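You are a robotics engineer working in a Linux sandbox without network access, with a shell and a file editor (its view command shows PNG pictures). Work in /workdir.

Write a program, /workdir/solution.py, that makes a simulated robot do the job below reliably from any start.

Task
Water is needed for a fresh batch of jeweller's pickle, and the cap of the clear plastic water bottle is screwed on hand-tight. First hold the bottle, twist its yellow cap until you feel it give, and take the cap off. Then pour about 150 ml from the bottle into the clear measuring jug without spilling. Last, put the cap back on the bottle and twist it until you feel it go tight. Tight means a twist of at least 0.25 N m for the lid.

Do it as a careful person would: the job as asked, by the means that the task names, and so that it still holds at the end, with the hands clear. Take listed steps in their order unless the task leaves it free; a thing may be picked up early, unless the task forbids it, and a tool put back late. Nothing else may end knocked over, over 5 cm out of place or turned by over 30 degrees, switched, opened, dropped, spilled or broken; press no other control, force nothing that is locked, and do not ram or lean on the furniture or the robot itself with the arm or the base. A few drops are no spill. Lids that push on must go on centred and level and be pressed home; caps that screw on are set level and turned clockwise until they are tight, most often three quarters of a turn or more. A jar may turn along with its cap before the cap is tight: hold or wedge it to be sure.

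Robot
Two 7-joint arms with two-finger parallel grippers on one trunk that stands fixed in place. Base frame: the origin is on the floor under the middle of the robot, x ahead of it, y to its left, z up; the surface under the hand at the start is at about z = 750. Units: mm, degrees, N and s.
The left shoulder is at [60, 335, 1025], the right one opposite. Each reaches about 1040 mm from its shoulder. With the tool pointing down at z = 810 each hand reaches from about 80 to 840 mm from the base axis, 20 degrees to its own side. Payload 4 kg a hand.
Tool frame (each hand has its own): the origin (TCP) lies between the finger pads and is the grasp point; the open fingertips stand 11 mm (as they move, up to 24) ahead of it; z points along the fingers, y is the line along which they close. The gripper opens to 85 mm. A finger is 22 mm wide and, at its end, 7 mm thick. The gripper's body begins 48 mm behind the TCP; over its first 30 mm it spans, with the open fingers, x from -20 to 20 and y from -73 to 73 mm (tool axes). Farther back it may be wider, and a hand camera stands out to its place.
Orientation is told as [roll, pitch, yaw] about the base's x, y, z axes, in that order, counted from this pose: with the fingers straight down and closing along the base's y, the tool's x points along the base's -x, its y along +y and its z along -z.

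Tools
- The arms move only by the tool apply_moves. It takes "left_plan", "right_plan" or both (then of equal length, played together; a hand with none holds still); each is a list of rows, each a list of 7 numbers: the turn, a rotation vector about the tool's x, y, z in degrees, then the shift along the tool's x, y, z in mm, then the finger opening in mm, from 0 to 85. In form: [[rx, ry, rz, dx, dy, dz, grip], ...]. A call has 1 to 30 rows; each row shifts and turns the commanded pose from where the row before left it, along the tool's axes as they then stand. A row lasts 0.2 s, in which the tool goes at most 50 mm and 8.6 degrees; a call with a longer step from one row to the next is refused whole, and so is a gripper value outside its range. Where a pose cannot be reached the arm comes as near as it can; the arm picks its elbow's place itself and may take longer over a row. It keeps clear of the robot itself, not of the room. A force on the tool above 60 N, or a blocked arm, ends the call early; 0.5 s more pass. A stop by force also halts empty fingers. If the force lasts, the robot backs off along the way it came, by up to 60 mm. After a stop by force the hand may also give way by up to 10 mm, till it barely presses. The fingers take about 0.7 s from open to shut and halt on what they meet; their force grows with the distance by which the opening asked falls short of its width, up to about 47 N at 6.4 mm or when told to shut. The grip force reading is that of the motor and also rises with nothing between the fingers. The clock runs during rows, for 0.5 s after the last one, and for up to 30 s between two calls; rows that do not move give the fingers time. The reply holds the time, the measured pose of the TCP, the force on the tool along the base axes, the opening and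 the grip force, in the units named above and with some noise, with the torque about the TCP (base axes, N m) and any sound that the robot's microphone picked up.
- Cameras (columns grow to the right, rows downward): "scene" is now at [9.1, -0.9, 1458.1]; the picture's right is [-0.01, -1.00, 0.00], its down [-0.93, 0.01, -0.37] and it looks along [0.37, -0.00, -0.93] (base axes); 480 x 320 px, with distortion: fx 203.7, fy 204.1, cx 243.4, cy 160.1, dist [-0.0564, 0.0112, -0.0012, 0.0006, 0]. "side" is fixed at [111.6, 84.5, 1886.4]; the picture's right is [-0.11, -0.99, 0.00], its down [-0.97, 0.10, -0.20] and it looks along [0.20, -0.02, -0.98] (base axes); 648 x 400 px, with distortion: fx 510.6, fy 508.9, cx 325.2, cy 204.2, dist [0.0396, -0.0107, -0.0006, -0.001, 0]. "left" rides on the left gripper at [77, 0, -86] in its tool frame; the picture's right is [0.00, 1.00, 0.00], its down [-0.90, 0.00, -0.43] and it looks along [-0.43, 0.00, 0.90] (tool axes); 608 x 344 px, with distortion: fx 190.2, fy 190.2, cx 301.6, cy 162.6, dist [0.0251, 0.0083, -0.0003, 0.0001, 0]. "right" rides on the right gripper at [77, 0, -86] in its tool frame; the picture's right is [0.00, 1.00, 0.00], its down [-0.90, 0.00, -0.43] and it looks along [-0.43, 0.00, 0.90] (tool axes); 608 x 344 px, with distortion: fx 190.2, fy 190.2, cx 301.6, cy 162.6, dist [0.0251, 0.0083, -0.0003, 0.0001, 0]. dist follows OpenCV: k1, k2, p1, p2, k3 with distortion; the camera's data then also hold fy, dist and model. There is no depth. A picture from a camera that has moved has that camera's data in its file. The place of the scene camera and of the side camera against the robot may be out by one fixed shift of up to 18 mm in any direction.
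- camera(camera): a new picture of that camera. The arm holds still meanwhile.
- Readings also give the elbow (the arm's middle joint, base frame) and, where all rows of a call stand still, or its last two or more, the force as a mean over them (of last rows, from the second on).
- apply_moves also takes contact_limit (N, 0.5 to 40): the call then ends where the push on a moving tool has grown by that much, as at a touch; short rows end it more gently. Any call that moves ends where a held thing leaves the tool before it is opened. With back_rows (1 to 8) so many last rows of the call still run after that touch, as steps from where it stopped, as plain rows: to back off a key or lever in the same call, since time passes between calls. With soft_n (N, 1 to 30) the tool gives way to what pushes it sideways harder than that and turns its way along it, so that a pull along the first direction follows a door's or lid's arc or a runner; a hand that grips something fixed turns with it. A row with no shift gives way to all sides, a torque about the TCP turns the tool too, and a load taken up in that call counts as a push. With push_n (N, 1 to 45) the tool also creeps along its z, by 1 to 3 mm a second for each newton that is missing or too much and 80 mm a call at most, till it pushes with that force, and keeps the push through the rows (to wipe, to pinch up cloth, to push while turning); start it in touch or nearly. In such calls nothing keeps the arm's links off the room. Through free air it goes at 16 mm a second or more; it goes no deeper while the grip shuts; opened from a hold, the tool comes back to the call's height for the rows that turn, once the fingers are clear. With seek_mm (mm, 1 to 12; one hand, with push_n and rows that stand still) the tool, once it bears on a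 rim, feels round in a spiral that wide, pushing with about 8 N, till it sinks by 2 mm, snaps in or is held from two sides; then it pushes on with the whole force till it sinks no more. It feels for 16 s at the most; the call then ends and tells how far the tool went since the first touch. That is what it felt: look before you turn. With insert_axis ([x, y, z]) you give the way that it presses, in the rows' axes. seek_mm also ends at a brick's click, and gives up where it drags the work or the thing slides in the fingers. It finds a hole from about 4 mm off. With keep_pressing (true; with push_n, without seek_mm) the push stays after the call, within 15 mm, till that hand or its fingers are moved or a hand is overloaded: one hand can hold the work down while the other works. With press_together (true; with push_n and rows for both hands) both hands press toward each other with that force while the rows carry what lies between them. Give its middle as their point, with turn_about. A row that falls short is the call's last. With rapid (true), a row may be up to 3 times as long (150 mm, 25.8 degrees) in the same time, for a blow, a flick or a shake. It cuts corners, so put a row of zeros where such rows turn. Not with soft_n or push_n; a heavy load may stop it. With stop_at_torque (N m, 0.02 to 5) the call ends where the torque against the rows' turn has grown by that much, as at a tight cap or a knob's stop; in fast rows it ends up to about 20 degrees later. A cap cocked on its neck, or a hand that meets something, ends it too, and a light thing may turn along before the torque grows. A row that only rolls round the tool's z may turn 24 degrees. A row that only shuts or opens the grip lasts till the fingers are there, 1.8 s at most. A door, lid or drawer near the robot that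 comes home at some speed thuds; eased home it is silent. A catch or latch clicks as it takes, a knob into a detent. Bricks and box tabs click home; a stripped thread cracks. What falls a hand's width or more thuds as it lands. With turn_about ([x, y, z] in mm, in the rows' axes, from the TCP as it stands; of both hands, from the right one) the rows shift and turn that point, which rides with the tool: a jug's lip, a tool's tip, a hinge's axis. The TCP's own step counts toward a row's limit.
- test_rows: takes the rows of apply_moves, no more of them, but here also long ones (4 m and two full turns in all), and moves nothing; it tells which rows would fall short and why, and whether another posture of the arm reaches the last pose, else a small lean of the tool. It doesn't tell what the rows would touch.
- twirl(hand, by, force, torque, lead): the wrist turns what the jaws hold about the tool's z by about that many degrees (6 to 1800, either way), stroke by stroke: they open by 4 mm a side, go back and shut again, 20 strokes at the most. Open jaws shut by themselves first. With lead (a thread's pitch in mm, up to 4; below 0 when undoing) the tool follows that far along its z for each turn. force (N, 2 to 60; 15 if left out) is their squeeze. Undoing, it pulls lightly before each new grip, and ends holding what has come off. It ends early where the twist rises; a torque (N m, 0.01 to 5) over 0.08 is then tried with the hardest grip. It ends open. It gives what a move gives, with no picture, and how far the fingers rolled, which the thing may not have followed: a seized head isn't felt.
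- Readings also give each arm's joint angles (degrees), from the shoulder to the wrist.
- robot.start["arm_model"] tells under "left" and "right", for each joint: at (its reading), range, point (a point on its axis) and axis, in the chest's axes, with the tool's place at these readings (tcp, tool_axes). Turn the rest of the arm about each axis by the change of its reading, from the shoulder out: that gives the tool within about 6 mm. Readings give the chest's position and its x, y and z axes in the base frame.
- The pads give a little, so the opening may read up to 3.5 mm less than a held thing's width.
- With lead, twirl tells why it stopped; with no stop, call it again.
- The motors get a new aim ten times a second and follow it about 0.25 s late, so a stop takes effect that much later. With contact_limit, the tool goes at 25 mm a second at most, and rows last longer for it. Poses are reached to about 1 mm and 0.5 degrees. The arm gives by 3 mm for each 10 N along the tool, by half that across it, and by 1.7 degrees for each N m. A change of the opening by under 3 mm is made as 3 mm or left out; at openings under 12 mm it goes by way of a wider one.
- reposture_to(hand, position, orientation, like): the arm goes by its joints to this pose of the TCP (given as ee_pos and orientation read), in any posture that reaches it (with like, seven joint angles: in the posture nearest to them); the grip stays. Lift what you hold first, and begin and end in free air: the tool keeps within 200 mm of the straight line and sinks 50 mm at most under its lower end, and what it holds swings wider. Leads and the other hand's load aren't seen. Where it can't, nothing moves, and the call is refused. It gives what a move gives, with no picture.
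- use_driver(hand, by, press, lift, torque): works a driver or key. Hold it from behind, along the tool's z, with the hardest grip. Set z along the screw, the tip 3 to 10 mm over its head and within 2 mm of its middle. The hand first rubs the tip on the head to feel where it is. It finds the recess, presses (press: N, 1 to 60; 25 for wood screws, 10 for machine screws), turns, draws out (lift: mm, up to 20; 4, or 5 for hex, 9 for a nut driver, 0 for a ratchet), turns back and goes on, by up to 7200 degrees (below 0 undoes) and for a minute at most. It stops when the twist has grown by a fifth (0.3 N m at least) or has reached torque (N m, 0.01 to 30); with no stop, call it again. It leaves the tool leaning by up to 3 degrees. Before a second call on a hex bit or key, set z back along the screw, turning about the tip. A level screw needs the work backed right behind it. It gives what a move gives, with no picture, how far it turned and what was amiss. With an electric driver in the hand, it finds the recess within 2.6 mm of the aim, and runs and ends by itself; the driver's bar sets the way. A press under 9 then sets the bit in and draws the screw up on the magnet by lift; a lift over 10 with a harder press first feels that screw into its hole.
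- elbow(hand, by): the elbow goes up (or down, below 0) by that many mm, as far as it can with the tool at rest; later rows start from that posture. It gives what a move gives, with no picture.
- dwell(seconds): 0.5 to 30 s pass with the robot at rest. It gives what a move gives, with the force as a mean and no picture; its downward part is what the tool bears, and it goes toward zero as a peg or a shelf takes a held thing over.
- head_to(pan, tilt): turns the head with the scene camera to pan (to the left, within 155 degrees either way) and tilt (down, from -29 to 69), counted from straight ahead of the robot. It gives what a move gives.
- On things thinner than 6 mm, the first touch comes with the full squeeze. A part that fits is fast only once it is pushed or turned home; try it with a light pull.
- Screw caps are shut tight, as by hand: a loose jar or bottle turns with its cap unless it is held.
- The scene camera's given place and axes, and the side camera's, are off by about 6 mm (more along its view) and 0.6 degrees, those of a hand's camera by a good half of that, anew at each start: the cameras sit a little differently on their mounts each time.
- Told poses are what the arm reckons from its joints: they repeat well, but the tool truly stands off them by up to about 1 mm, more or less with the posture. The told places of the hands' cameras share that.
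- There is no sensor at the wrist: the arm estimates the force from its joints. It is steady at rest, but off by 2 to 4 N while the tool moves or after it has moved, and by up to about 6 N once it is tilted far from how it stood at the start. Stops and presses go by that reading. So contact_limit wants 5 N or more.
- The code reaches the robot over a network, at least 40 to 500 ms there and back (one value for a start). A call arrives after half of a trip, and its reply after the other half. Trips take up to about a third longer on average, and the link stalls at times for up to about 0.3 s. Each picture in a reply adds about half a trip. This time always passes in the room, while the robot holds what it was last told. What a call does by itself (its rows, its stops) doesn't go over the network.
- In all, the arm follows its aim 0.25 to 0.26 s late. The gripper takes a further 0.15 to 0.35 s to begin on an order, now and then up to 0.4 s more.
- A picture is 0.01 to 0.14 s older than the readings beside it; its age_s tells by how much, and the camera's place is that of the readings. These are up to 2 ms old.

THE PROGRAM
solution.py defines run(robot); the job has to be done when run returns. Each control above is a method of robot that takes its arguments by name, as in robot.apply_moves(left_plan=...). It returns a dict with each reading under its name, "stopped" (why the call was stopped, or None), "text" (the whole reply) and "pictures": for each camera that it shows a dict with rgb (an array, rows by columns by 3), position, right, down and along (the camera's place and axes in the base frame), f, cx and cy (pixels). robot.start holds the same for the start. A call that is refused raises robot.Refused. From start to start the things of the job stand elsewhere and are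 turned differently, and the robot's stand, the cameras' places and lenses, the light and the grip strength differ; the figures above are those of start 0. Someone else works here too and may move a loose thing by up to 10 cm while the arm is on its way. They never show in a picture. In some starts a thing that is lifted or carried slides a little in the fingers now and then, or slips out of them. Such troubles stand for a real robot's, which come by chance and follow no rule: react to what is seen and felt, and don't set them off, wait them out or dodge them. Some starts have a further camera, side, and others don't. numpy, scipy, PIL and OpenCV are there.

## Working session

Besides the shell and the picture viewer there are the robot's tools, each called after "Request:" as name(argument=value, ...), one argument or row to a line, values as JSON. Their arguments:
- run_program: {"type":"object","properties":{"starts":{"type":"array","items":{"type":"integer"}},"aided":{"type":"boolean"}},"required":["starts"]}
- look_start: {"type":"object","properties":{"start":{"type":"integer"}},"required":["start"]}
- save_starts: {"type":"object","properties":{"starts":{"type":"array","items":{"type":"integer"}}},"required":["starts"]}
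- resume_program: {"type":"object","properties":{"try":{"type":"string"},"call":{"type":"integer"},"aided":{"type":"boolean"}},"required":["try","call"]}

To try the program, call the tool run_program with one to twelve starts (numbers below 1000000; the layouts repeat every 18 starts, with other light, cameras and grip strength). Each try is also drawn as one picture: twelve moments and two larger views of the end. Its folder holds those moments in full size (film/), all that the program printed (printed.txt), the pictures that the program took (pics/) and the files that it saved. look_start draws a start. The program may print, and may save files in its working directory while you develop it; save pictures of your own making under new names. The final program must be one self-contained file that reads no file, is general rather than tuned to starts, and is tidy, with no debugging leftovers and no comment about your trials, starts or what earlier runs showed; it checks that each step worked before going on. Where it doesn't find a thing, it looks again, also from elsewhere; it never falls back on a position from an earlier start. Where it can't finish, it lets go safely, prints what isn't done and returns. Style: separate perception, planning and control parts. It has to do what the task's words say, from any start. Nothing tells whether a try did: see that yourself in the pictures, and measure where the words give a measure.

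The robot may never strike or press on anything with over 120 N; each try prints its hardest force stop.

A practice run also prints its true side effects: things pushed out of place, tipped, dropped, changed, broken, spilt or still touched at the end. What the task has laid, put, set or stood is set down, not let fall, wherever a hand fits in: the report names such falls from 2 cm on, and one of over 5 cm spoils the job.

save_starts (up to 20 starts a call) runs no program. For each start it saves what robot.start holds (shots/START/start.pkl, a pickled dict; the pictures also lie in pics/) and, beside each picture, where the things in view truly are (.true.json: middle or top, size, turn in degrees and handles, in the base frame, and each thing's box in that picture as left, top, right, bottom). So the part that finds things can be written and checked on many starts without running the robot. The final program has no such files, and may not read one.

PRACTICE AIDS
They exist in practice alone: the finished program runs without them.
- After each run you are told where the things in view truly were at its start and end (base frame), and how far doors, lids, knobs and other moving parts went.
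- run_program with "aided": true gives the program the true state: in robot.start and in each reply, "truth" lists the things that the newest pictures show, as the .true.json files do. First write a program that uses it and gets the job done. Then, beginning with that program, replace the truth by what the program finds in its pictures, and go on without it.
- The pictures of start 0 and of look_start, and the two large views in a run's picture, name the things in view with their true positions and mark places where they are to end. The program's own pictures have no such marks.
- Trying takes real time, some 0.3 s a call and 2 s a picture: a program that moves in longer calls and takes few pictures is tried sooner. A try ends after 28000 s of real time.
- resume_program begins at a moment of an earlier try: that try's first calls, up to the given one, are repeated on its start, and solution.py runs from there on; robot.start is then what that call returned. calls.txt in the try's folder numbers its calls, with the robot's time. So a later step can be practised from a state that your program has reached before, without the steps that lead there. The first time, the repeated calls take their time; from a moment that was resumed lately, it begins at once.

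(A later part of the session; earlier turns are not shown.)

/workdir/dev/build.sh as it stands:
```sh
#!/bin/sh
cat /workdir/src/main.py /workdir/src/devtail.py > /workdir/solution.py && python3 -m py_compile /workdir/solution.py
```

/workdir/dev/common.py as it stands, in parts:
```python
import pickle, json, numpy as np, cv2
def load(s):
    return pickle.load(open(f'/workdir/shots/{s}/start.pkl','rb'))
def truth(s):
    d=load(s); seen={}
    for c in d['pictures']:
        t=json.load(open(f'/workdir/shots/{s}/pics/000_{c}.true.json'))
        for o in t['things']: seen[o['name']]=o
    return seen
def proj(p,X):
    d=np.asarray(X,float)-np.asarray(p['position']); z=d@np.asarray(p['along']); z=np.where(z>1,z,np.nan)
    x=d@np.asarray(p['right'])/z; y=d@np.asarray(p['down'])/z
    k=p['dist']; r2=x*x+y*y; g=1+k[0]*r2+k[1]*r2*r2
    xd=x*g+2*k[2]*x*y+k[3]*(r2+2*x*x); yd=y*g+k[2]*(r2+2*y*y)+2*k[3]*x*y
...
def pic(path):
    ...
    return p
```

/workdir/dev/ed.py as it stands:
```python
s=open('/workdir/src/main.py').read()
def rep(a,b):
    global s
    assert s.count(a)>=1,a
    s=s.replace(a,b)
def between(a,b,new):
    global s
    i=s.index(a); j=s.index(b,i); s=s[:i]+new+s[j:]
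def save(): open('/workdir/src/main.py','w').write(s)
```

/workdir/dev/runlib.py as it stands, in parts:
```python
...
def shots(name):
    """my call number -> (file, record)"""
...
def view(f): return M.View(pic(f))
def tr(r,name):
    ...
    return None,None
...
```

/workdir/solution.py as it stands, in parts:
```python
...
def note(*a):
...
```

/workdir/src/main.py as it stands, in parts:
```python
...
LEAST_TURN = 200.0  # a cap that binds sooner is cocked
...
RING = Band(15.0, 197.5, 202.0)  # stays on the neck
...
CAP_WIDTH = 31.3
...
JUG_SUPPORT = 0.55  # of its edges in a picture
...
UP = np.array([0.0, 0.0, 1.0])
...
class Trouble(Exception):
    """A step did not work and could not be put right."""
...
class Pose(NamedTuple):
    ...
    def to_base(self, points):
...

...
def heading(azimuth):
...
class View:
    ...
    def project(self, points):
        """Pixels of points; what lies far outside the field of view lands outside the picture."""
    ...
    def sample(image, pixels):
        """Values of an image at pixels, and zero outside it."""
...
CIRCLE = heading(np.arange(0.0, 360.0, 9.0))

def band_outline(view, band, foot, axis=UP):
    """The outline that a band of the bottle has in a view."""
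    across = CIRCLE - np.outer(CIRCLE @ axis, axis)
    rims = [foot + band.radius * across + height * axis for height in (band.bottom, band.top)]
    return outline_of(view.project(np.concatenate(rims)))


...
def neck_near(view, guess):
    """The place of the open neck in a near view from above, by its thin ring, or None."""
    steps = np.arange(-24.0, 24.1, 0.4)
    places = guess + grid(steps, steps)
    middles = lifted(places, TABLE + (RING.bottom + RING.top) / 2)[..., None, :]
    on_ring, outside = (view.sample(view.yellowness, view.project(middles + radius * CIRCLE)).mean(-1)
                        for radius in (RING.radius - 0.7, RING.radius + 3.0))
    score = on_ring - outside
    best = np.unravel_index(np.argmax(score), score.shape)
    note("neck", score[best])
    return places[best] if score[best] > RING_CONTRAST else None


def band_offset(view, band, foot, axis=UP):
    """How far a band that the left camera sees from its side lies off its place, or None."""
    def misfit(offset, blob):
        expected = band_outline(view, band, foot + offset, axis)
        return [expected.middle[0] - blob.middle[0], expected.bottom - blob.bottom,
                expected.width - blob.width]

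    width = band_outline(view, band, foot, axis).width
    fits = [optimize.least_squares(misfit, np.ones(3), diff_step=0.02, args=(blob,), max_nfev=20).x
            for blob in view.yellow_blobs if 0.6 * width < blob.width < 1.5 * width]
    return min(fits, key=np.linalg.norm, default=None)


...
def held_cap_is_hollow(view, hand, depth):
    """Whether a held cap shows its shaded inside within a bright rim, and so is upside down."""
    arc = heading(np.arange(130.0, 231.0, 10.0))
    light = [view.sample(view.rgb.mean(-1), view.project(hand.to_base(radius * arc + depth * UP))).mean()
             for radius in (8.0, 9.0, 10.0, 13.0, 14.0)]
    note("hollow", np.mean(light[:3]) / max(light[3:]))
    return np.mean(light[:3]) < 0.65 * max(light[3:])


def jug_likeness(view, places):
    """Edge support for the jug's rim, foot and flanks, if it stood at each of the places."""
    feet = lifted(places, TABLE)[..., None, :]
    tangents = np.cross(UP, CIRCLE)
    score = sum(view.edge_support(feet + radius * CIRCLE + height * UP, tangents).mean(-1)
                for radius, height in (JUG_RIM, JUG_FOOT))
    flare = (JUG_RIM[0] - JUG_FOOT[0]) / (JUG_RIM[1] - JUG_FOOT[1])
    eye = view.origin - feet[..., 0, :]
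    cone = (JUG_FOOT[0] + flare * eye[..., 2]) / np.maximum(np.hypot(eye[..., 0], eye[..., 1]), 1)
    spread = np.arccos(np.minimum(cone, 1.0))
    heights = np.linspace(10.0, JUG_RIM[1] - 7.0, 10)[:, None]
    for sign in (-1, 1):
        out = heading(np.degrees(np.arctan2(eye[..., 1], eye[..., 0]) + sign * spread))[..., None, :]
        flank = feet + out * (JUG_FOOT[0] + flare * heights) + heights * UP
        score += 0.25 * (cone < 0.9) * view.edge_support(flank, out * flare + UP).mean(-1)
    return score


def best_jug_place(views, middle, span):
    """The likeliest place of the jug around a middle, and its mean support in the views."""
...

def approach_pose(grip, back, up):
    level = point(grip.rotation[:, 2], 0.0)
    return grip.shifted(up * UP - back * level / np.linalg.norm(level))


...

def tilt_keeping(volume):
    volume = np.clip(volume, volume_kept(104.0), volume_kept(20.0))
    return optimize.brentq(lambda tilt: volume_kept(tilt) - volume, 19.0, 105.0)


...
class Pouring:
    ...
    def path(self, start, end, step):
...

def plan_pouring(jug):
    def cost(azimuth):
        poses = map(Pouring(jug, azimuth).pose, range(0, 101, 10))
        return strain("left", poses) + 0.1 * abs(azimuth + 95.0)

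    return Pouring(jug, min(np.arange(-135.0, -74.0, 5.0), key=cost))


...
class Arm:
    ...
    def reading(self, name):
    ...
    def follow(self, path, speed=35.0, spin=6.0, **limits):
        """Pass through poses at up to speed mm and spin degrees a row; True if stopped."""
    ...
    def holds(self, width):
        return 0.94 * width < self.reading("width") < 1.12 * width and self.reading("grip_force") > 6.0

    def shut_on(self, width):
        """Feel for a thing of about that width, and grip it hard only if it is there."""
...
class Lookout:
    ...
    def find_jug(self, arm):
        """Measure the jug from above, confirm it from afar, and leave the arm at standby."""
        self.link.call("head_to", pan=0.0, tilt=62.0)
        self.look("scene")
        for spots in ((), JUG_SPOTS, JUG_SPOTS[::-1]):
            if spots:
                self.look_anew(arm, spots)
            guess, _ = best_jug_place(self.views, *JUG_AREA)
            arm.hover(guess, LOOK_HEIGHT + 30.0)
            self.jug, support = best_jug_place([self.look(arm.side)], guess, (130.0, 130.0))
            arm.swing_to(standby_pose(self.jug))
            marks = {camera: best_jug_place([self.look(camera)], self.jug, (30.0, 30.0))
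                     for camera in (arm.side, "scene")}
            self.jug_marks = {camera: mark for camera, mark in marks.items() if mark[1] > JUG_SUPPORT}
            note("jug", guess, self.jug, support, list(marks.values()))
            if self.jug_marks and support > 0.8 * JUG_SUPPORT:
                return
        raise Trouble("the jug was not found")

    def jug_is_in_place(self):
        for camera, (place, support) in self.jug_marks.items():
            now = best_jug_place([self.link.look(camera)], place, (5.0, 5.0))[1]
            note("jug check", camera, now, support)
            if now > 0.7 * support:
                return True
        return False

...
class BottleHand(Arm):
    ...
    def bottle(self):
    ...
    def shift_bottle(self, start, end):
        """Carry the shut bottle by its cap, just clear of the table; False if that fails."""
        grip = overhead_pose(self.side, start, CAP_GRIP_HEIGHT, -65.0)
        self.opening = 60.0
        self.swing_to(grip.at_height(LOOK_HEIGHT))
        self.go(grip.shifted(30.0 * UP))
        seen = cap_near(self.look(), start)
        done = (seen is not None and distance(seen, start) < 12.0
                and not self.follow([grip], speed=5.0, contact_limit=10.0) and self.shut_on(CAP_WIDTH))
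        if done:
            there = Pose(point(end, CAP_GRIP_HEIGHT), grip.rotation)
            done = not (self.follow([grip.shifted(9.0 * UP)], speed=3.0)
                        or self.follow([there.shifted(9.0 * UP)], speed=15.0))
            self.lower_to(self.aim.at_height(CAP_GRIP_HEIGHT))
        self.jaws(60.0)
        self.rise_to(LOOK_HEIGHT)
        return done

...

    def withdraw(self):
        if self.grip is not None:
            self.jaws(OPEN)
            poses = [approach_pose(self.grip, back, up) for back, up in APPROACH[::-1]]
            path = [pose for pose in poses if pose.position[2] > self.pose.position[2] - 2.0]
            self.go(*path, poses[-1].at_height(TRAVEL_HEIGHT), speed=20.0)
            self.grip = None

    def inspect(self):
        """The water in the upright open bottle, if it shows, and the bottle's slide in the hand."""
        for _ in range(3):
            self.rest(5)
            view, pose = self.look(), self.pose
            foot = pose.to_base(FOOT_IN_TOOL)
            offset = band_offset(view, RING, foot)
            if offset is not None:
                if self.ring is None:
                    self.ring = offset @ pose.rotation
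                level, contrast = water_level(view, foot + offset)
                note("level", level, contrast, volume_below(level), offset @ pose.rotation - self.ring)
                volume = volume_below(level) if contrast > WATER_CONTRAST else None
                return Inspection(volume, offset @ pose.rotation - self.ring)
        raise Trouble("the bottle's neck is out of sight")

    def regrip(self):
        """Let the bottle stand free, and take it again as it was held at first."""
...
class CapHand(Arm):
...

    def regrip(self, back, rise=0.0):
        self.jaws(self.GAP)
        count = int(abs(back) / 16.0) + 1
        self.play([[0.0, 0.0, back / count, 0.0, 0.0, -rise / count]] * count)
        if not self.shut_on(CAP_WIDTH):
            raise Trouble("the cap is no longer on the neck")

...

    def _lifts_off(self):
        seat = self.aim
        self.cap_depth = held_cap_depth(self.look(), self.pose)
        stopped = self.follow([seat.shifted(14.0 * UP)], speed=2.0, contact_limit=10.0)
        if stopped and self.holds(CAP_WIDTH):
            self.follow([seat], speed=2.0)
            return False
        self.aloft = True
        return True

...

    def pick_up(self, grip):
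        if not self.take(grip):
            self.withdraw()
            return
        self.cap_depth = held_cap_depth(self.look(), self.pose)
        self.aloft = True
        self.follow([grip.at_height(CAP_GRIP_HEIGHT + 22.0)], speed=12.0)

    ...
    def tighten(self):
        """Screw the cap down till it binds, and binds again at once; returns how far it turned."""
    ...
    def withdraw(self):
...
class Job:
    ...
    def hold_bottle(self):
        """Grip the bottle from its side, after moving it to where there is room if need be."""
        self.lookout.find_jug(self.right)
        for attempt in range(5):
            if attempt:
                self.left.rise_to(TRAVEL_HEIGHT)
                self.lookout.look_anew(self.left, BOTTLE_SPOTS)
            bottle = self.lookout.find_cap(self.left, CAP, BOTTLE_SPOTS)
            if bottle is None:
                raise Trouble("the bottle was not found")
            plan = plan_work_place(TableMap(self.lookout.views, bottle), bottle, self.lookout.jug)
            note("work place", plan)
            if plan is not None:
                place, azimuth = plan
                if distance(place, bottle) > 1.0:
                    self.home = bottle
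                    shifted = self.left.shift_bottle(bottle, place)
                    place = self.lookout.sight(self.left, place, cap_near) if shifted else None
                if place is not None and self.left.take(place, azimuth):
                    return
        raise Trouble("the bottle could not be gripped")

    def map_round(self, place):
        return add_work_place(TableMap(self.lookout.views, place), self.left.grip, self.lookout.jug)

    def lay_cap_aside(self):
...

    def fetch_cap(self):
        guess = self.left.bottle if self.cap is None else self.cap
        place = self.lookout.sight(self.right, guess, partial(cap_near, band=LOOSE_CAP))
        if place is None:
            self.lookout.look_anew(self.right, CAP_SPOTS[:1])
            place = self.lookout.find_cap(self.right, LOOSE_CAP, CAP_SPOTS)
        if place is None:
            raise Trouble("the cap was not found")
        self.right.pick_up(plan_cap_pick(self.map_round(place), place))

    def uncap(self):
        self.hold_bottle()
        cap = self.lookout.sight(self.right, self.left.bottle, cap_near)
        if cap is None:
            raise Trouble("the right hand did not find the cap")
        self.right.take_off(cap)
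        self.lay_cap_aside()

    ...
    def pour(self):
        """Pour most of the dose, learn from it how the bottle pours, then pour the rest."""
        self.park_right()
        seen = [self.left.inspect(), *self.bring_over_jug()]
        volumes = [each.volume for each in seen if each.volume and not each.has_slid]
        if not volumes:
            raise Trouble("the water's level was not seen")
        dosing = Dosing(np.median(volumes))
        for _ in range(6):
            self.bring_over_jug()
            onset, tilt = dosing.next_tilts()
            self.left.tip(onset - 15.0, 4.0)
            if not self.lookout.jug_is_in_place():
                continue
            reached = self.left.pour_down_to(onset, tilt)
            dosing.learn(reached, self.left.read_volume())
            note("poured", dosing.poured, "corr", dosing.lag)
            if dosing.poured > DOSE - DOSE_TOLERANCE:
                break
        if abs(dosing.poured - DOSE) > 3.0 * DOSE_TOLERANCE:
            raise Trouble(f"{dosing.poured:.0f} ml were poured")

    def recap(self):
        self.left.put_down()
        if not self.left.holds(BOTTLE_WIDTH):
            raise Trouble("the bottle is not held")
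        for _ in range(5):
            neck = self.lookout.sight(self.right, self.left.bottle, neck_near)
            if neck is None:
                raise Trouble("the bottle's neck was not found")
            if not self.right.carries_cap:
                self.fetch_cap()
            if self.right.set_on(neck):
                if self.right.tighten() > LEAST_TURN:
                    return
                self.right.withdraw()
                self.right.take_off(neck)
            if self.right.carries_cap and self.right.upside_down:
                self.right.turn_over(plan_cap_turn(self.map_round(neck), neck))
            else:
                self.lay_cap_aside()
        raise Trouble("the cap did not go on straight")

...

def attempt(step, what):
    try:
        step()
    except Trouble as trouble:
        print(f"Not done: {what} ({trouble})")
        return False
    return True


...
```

```bash
cd /workdir/src; cat > /tmp/e.py <<'E'
from ed import *
rep("def band_outline(view, band, foot, axis=UP):","def band_outline(view, band, foot):")
rep('''"""The outline that a band of the bottle has in a view."""
    across = CIRCLE - np.outer(CIRCLE @ axis, axis)
    rims = [foot + band.radius * across + height * axis for''','''"""The outline that a band of the upright bottle has in a view."""
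    rims = [foot + band.radius * CIRCLE + height * UP for''')
rep("def band_offset(view, band, foot, axis=UP):","def band_offset(view, band, foot):")
rep("foot + offset, axis)","foot + offset)")
rep("band, foot, axis).width","band, foot).width")
rep("""    on_ring, outside = (view.sample(view.yellowness, view.project(middles + radius * CIRCLE)).mean(-1)
                        for radius in (RING.radius - 0.7, RING.radius + 3.0))
    score = on_ring - outside
""","""    on_ring, outside = (view.sample(view.yellowness, view.project(middles + radius * CIRCLE))
                        for radius in (RING.radius - 0.7, RING.radius + 3.0))
    score = (on_ring - outside).mean(-1)
""")
between("    arc = heading(np.arange(130.0, 231.0, 10.0))\n",'    note("hollow"',"""    radii = np.array([8.0, 9.0, 10.0, 13.0, 14.0])[:, None, None]
    arcs = radii * heading(np.arange(130.0, 231.0, 10.0)) + depth * UP
    light = view.sample(view.rgb.mean(-1), view.project(hand.to_base(arcs))).mean(-1)
""")
rep("""        out = heading(np.degrees(np.arctan2(eye[..., 1], eye[..., 0]) + sign * spread))[..., None, :]
""","""        bearing = np.degrees(np.arctan2(eye[..., 1], eye[..., 0]) + sign * spread)
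        out = heading(bearing)[..., None, :]
""")
rep("""        return 0.94 * width < self.reading("width") < 1.12 * width and self.reading("grip_force") > 6.0
""","""        return 0.94 < self.reading("width") / width < 1.12 and self.reading("grip_force") > 6.0
""")
rep("""{camera: mark for camera, mark in marks.items() if mark[1] > JUG_SUPPORT}""","""{name: mark for name, mark in marks.items() if mark[1] > JUG_SUPPORT}""")
rep("""                and not self.follow([grip], speed=5.0, contact_limit=10.0) and self.shut_on(CAP_WIDTH))
""","""                and not self.follow([grip], speed=5.0, contact_limit=10.0)
                and self.shut_on(CAP_WIDTH))
""")
rep("""            raise Trouble(f"{dosing.poured:.0f} ml were poured")
""","""            raise Trouble(f"{dosing.poured:.0f} ml were poured")
        print(f"Poured about {dosing.poured:.0f} ml.")
""")
rep("""                if self.right.tighten() > LEAST_TURN:
                    return
""","""                turned = self.right.tighten()
                if turned > LEAST_TURN:
                    print(f"The cap went tight after {turned:.0f} degrees.")
                    return
""")
rep("""    def fetch_cap(self):
""",'''    def fetch_cap(self):
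        """Pick the loose cap up from where it now lies."""
''')
rep("""    def uncap(self):
""",'''    def uncap(self):
        """Hold the bottle, take its cap off and lay it aside."""
''')
rep("""    def recap(self):
""",'''    def recap(self):
        """Stand the bottle down, and screw the cap on; a cap that is cocked is set on anew."""
''')
rep("""    def map_round(self, place):
""",'''    def map_round(self, place):
        """The table's map for the right hand, while the left one holds the standing bottle."""
''')
rep("""    def jug_is_in_place(self):
""",'''    def jug_is_in_place(self):
        """Whether a camera that saw the jug from afar still sees it at the same place."""
''')
rep("""    def pick_up(self, grip):
""",'''    def pick_up(self, grip):
        """Take the loose cap and lift it higher than the neck; at a miss, rise again."""
''')
rep("""    def regrip(self, back, rise=0.0):
""",'''    def regrip(self, back, rise=0.0):
        """Let the cap go, roll back and rise as given, and grip it again."""
''')
rep("""    def _lifts_off(self):
""",'''    def _lifts_off(self):
        """Pull lightly; False if the thread still holds the cap."""
''')
rep("""    def withdraw(self):
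        if self.grip is not None:""",'''    def withdraw(self):
        """Let the bottle go, and leave by the way of the approach."""
        if self.grip is not None:''')
rep("""def plan_pouring(jug):
""",'''def plan_pouring(jug):
    """The way to pour that is easiest on the left arm's joints."""
''')
rep("""def attempt(step, what):
""",'''def attempt(step, what):
    """Do a step; where it fails, tell what is left undone."""
''')
rep("""        for attempt in range(5):
            if attempt:""","""        for retry in range(5):
            if retry:""")
rep("""def approach_pose(grip, back, up):
""",'''def approach_pose(grip, back, up):
    """A side grip, drawn back on the level and raised."""
''')
rep("""def tilt_keeping(volume):
""",'''def tilt_keeping(volume):
    """The tilt at which the open bottle just holds a volume."""
''')
save()
E
PYTHONPATH=../dev python3 /tmp/e.py; cd ../dev; cat > final.sh <<'E'
#!/bin/sh
# the final program: main.py without its note() lines
grep -v -E '^\s*note\(' /workdir/src/main.py > /workdir/solution.py
python3 -m py_compile /workdir/solution.py && awk 'length>100{print "long",NR}' /workdir/solution.py
E
python3 mock.py | grep -v -E "^Poured|^The cap" | cut -c1-130 | awk '{print}' | tail -24; cat > /tmp/v.py <<'E'
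import sys; sys.path.insert(0,'/workdir/dev')
from runlib import *
M.note=lambda *a:None
rng=np.random.default_rng(0)
for d in sorted(glob.glob('/workdir/runs/01[45]_*')):
    S=shots(d); L=open(d+'/log.txt').read().split('\n')
    ns=[int(L[i-1].split()[0]) for i,l in enumerate(L) if 'jug check' in l]
    sup=[float(l.split()[-1]) for l in L if 'jug check' in l]
    out=[]
    for n,s in list(zip(ns,sup))[:3]:
        f,r=S[n]; v=view(f); c,o=tr(r,'jug')
        if c is None: continue
        p,s0=M.best_jug_place([v],c[:2],(30.,30.))
        out.append((r['camera'],round(s0/s,2),[round(float(np.mean([M.best_jug_place([v],p+R*M.heading(a)[:2],(5.,5.))[1]>0.7*s for a in range(0,360,30)])),2) for R in (15,25,40,70)]))
    print(d[-11:],out)
E
python3 /tmp/v.py | sed 's/np.float[0-9]*//g'
```

```text
{'bottle_moved': 1} calls 147 jug 150 spilt 0 cap on 279 foot [330. 100. 750.] hands [(1130, 85), (1080, 46)] unfired []
{'jug_moved': 1} calls 154 jug 150 spilt 0 cap on 279 foot [300. 150. 750.] hands [(1130, 85), (1080, 46)] unfired []
{'jug_moved': 2} calls 154 jug 150 spilt 0 cap on 279 foot [300. 150. 750.] hands [(1130, 85), (1080, 46)] unfired []
{'bottle_slide': 1} calls 153 jug 150 spilt 0 cap on 279 foot [300. 150. 750.] hands [(1130, 85), (1080, 46)] unfired []
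{'bottle_slide': 5} calls 153 jug 150 spilt 0 cap on 279 foot [300. 150. 750.] hands [(1130, 85), (1080, 46)] unfired []
{'cap_slide': 1, 'rim': 1} calls 135 jug 150 spilt 0 cap on 279 foot [300. 150. 750.] hands [(1130, 85), (1080, 46)] unfired []
{'blind': 9} calls 146 jug 141 spilt 0 cap on 279 foot [300. 150. 750.] hands [(1130, 85), (1080, 46)] unfired ['blind']
{'cocked': 1} calls 186 jug 150 spilt 0 cap on 279 foot [300. 150. 750.] hands [(1130, 85), (1080, 46)] unfired []
{'cap_drop': 1} calls 131 jug 150 spilt 0 cap on 279 foot [300. 150. 750.] hands [(1130, 85), (1080, 46)] unfired []
{'cap_drop_late': 1} calls 149 jug 150 spilt 0 cap on 279 foot [300. 150. 750.] hands [(1130, 85), (1080, 46)] unfired []
{'cap_slide_far': 2} calls 152 jug 150 spilt 0 cap on 279 foot [300. 150. 750.] hands [(1130, 85), (1080, 46)] unfired []
{'no_rest': 1} calls 116 jug 150 spilt 0 cap on 279 foot [300. 150. 750.] hands [(1130, 85), (1080, 46)] unfired ['no_rest']
Not done: screwing the cap on (the cap did not go on straight)
{'cap_drop': 1, 'cap_upside_down': 1} calls 254 jug 150 spilt 0 cap table 0 foot [300. 150. 750.] hands [(1130, 85), (1080, 46)] u
{'bottle_out': 1} calls 143 jug 150 spilt 0 cap on 279 foot [300. 144. 750.] hands [(1130, 85), (1080, 46)] unfired []
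{'bottle_out': 2} calls 156 jug 150 spilt 0 cap on 279 foot [300. 138. 750.] hands [(1130, 85), (1080, 46)] unfired []
{'bottle_out_late': 1} calls 144 jug 150 spilt 0 cap on 279 foot [300. 144. 750.] hands [(1130, 85), (1080, 46)] unfired []
Not done: pouring the water (the left hand did not get to [ 441. -210.  990.])
Not done: screwing the cap on (the bottle has slipped out of the fingers)
{'bottle_lost': 1} calls 65 jug 0 spilt 0 cap table -120 foot [ 374. -210.  750.] hands [(1130, 85), (1080, 46)] unfired []
Not done: taking the cap off, pouring and capping (the jug was not found)
{'no_jug': 1} calls 30 jug 0 spilt 0 cap on 270 foot [300. 150. 750.] hands [(1141, 85), (1080, 46)] unfired ['no_jug']
Not done: taking the cap off, pouring and capping (the bottle was not found)
{'no_bottle': 1} calls 20 jug 0 spilt 0 cap on 270 foot [300. 150. 750.] hands [(1130, 85), (1080, 46)] unfired ['no_bottle']
014_start10 [('right', (0.93), [0.08, 0.0, 0.0, 0.0]), ('right', (0.89), [0.0, 0.0, 0.0, 0.0]), ('right', (0.9), [0.08, 0.0, 0.0, 0.0])]
014_start11 [('right', (1.0), [0.42, 0.08, 0.0, 0.0]), ('right', (0.9), [0.42, 0.0, 0.0, 0.0]), ('right', (1.03), [0.5, 0.08, 0.0, 0.0])]
014_start13 [('scene', (0.98), [0.08, 0.0, 0.0, 0.0]), ('scene', (0.94), [0.08, 0.0, 0.0, 0.0]), ('scene', (0.99), [0.08, 0.0, 0.0, 0.0])]
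014_start14 [('right', (1.04), [0.08, 0.0, 0.0, 0.0]), ('right', (1.0), [0.0, 0.0, 0.0, 0.0]), ('right', (1.01), [0.0, 0.0, 0.0, 0.0])]
/014_start4 [('right', (1.0), [0.08, 0.0, 0.0, 0.0]), ('right', (0.96), [0.0, 0.0, 0.0, 0.0]), ('right', (0.77), [0.0, 0.0, 0.0, 0.0])]
/014_start9 [('right', (1.05), [0.42, 0.0, 0.0, 0.0])]
/015_start1 [('right', (0.98), [0.25, 0.0, 0.0, 0.0]), ('right', (0.92), [0.0, 0.0, 0.0, 0.0]), ('right', (0.91), [0.25, 0.0, 0.0, 0.0])]
015_start11 [('right', (0.99), [0.33, 0.0, 0.0, 0.0]), ('right', (0.83), [0.17, 0.0, 0.0, 0.0]), ('right', (0.92), [0.25, 0.0, 0.0, 0.0])]
015_start15 [('right', (1.04), [0.0, 0.0, 0.0, 0.0]), ('right', (0.93), [0.0, 0.0, 0.0, 0.0]), ('right', (1.01), [0.0, 0.0, 0.0, 0.0])]
/015_start9 [('right', (1.05), [0.33, 0.0, 0.0, 0.0]), ('right', (0.88), [0.33, 0.0, 0.0, 0.0]), ('right', (1.03), [0.33, 0.0, 0.0, 0.0])]
```

```bash
cd /workdir; sh dev/build.sh; cp src/main.py dev/main_018.py; cat > dev/sum.sh <<'E'
#!/bin/sh
# compact view of a batch: sum.sh 018
for d in /workdir/runs/$1_start*; do
  echo "$(basename $d): $(cat $d/printed.txt | tr '\n' ' ' | cut -c1-300)"
  [ -f $d/log.txt ] && grep -E '#|>>' $d/log.txt | grep -E 'poured|cap rest None|set on|sought|hollow|left the tool|True' | sed -E 's/ *# //; s/ *>> stopped.*\((.*) hand.*left the tool.*/SLIP-\1/' | cut -c1-40 | tr '\n' ';' && echo
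done
E
```

```text
(no output)
```

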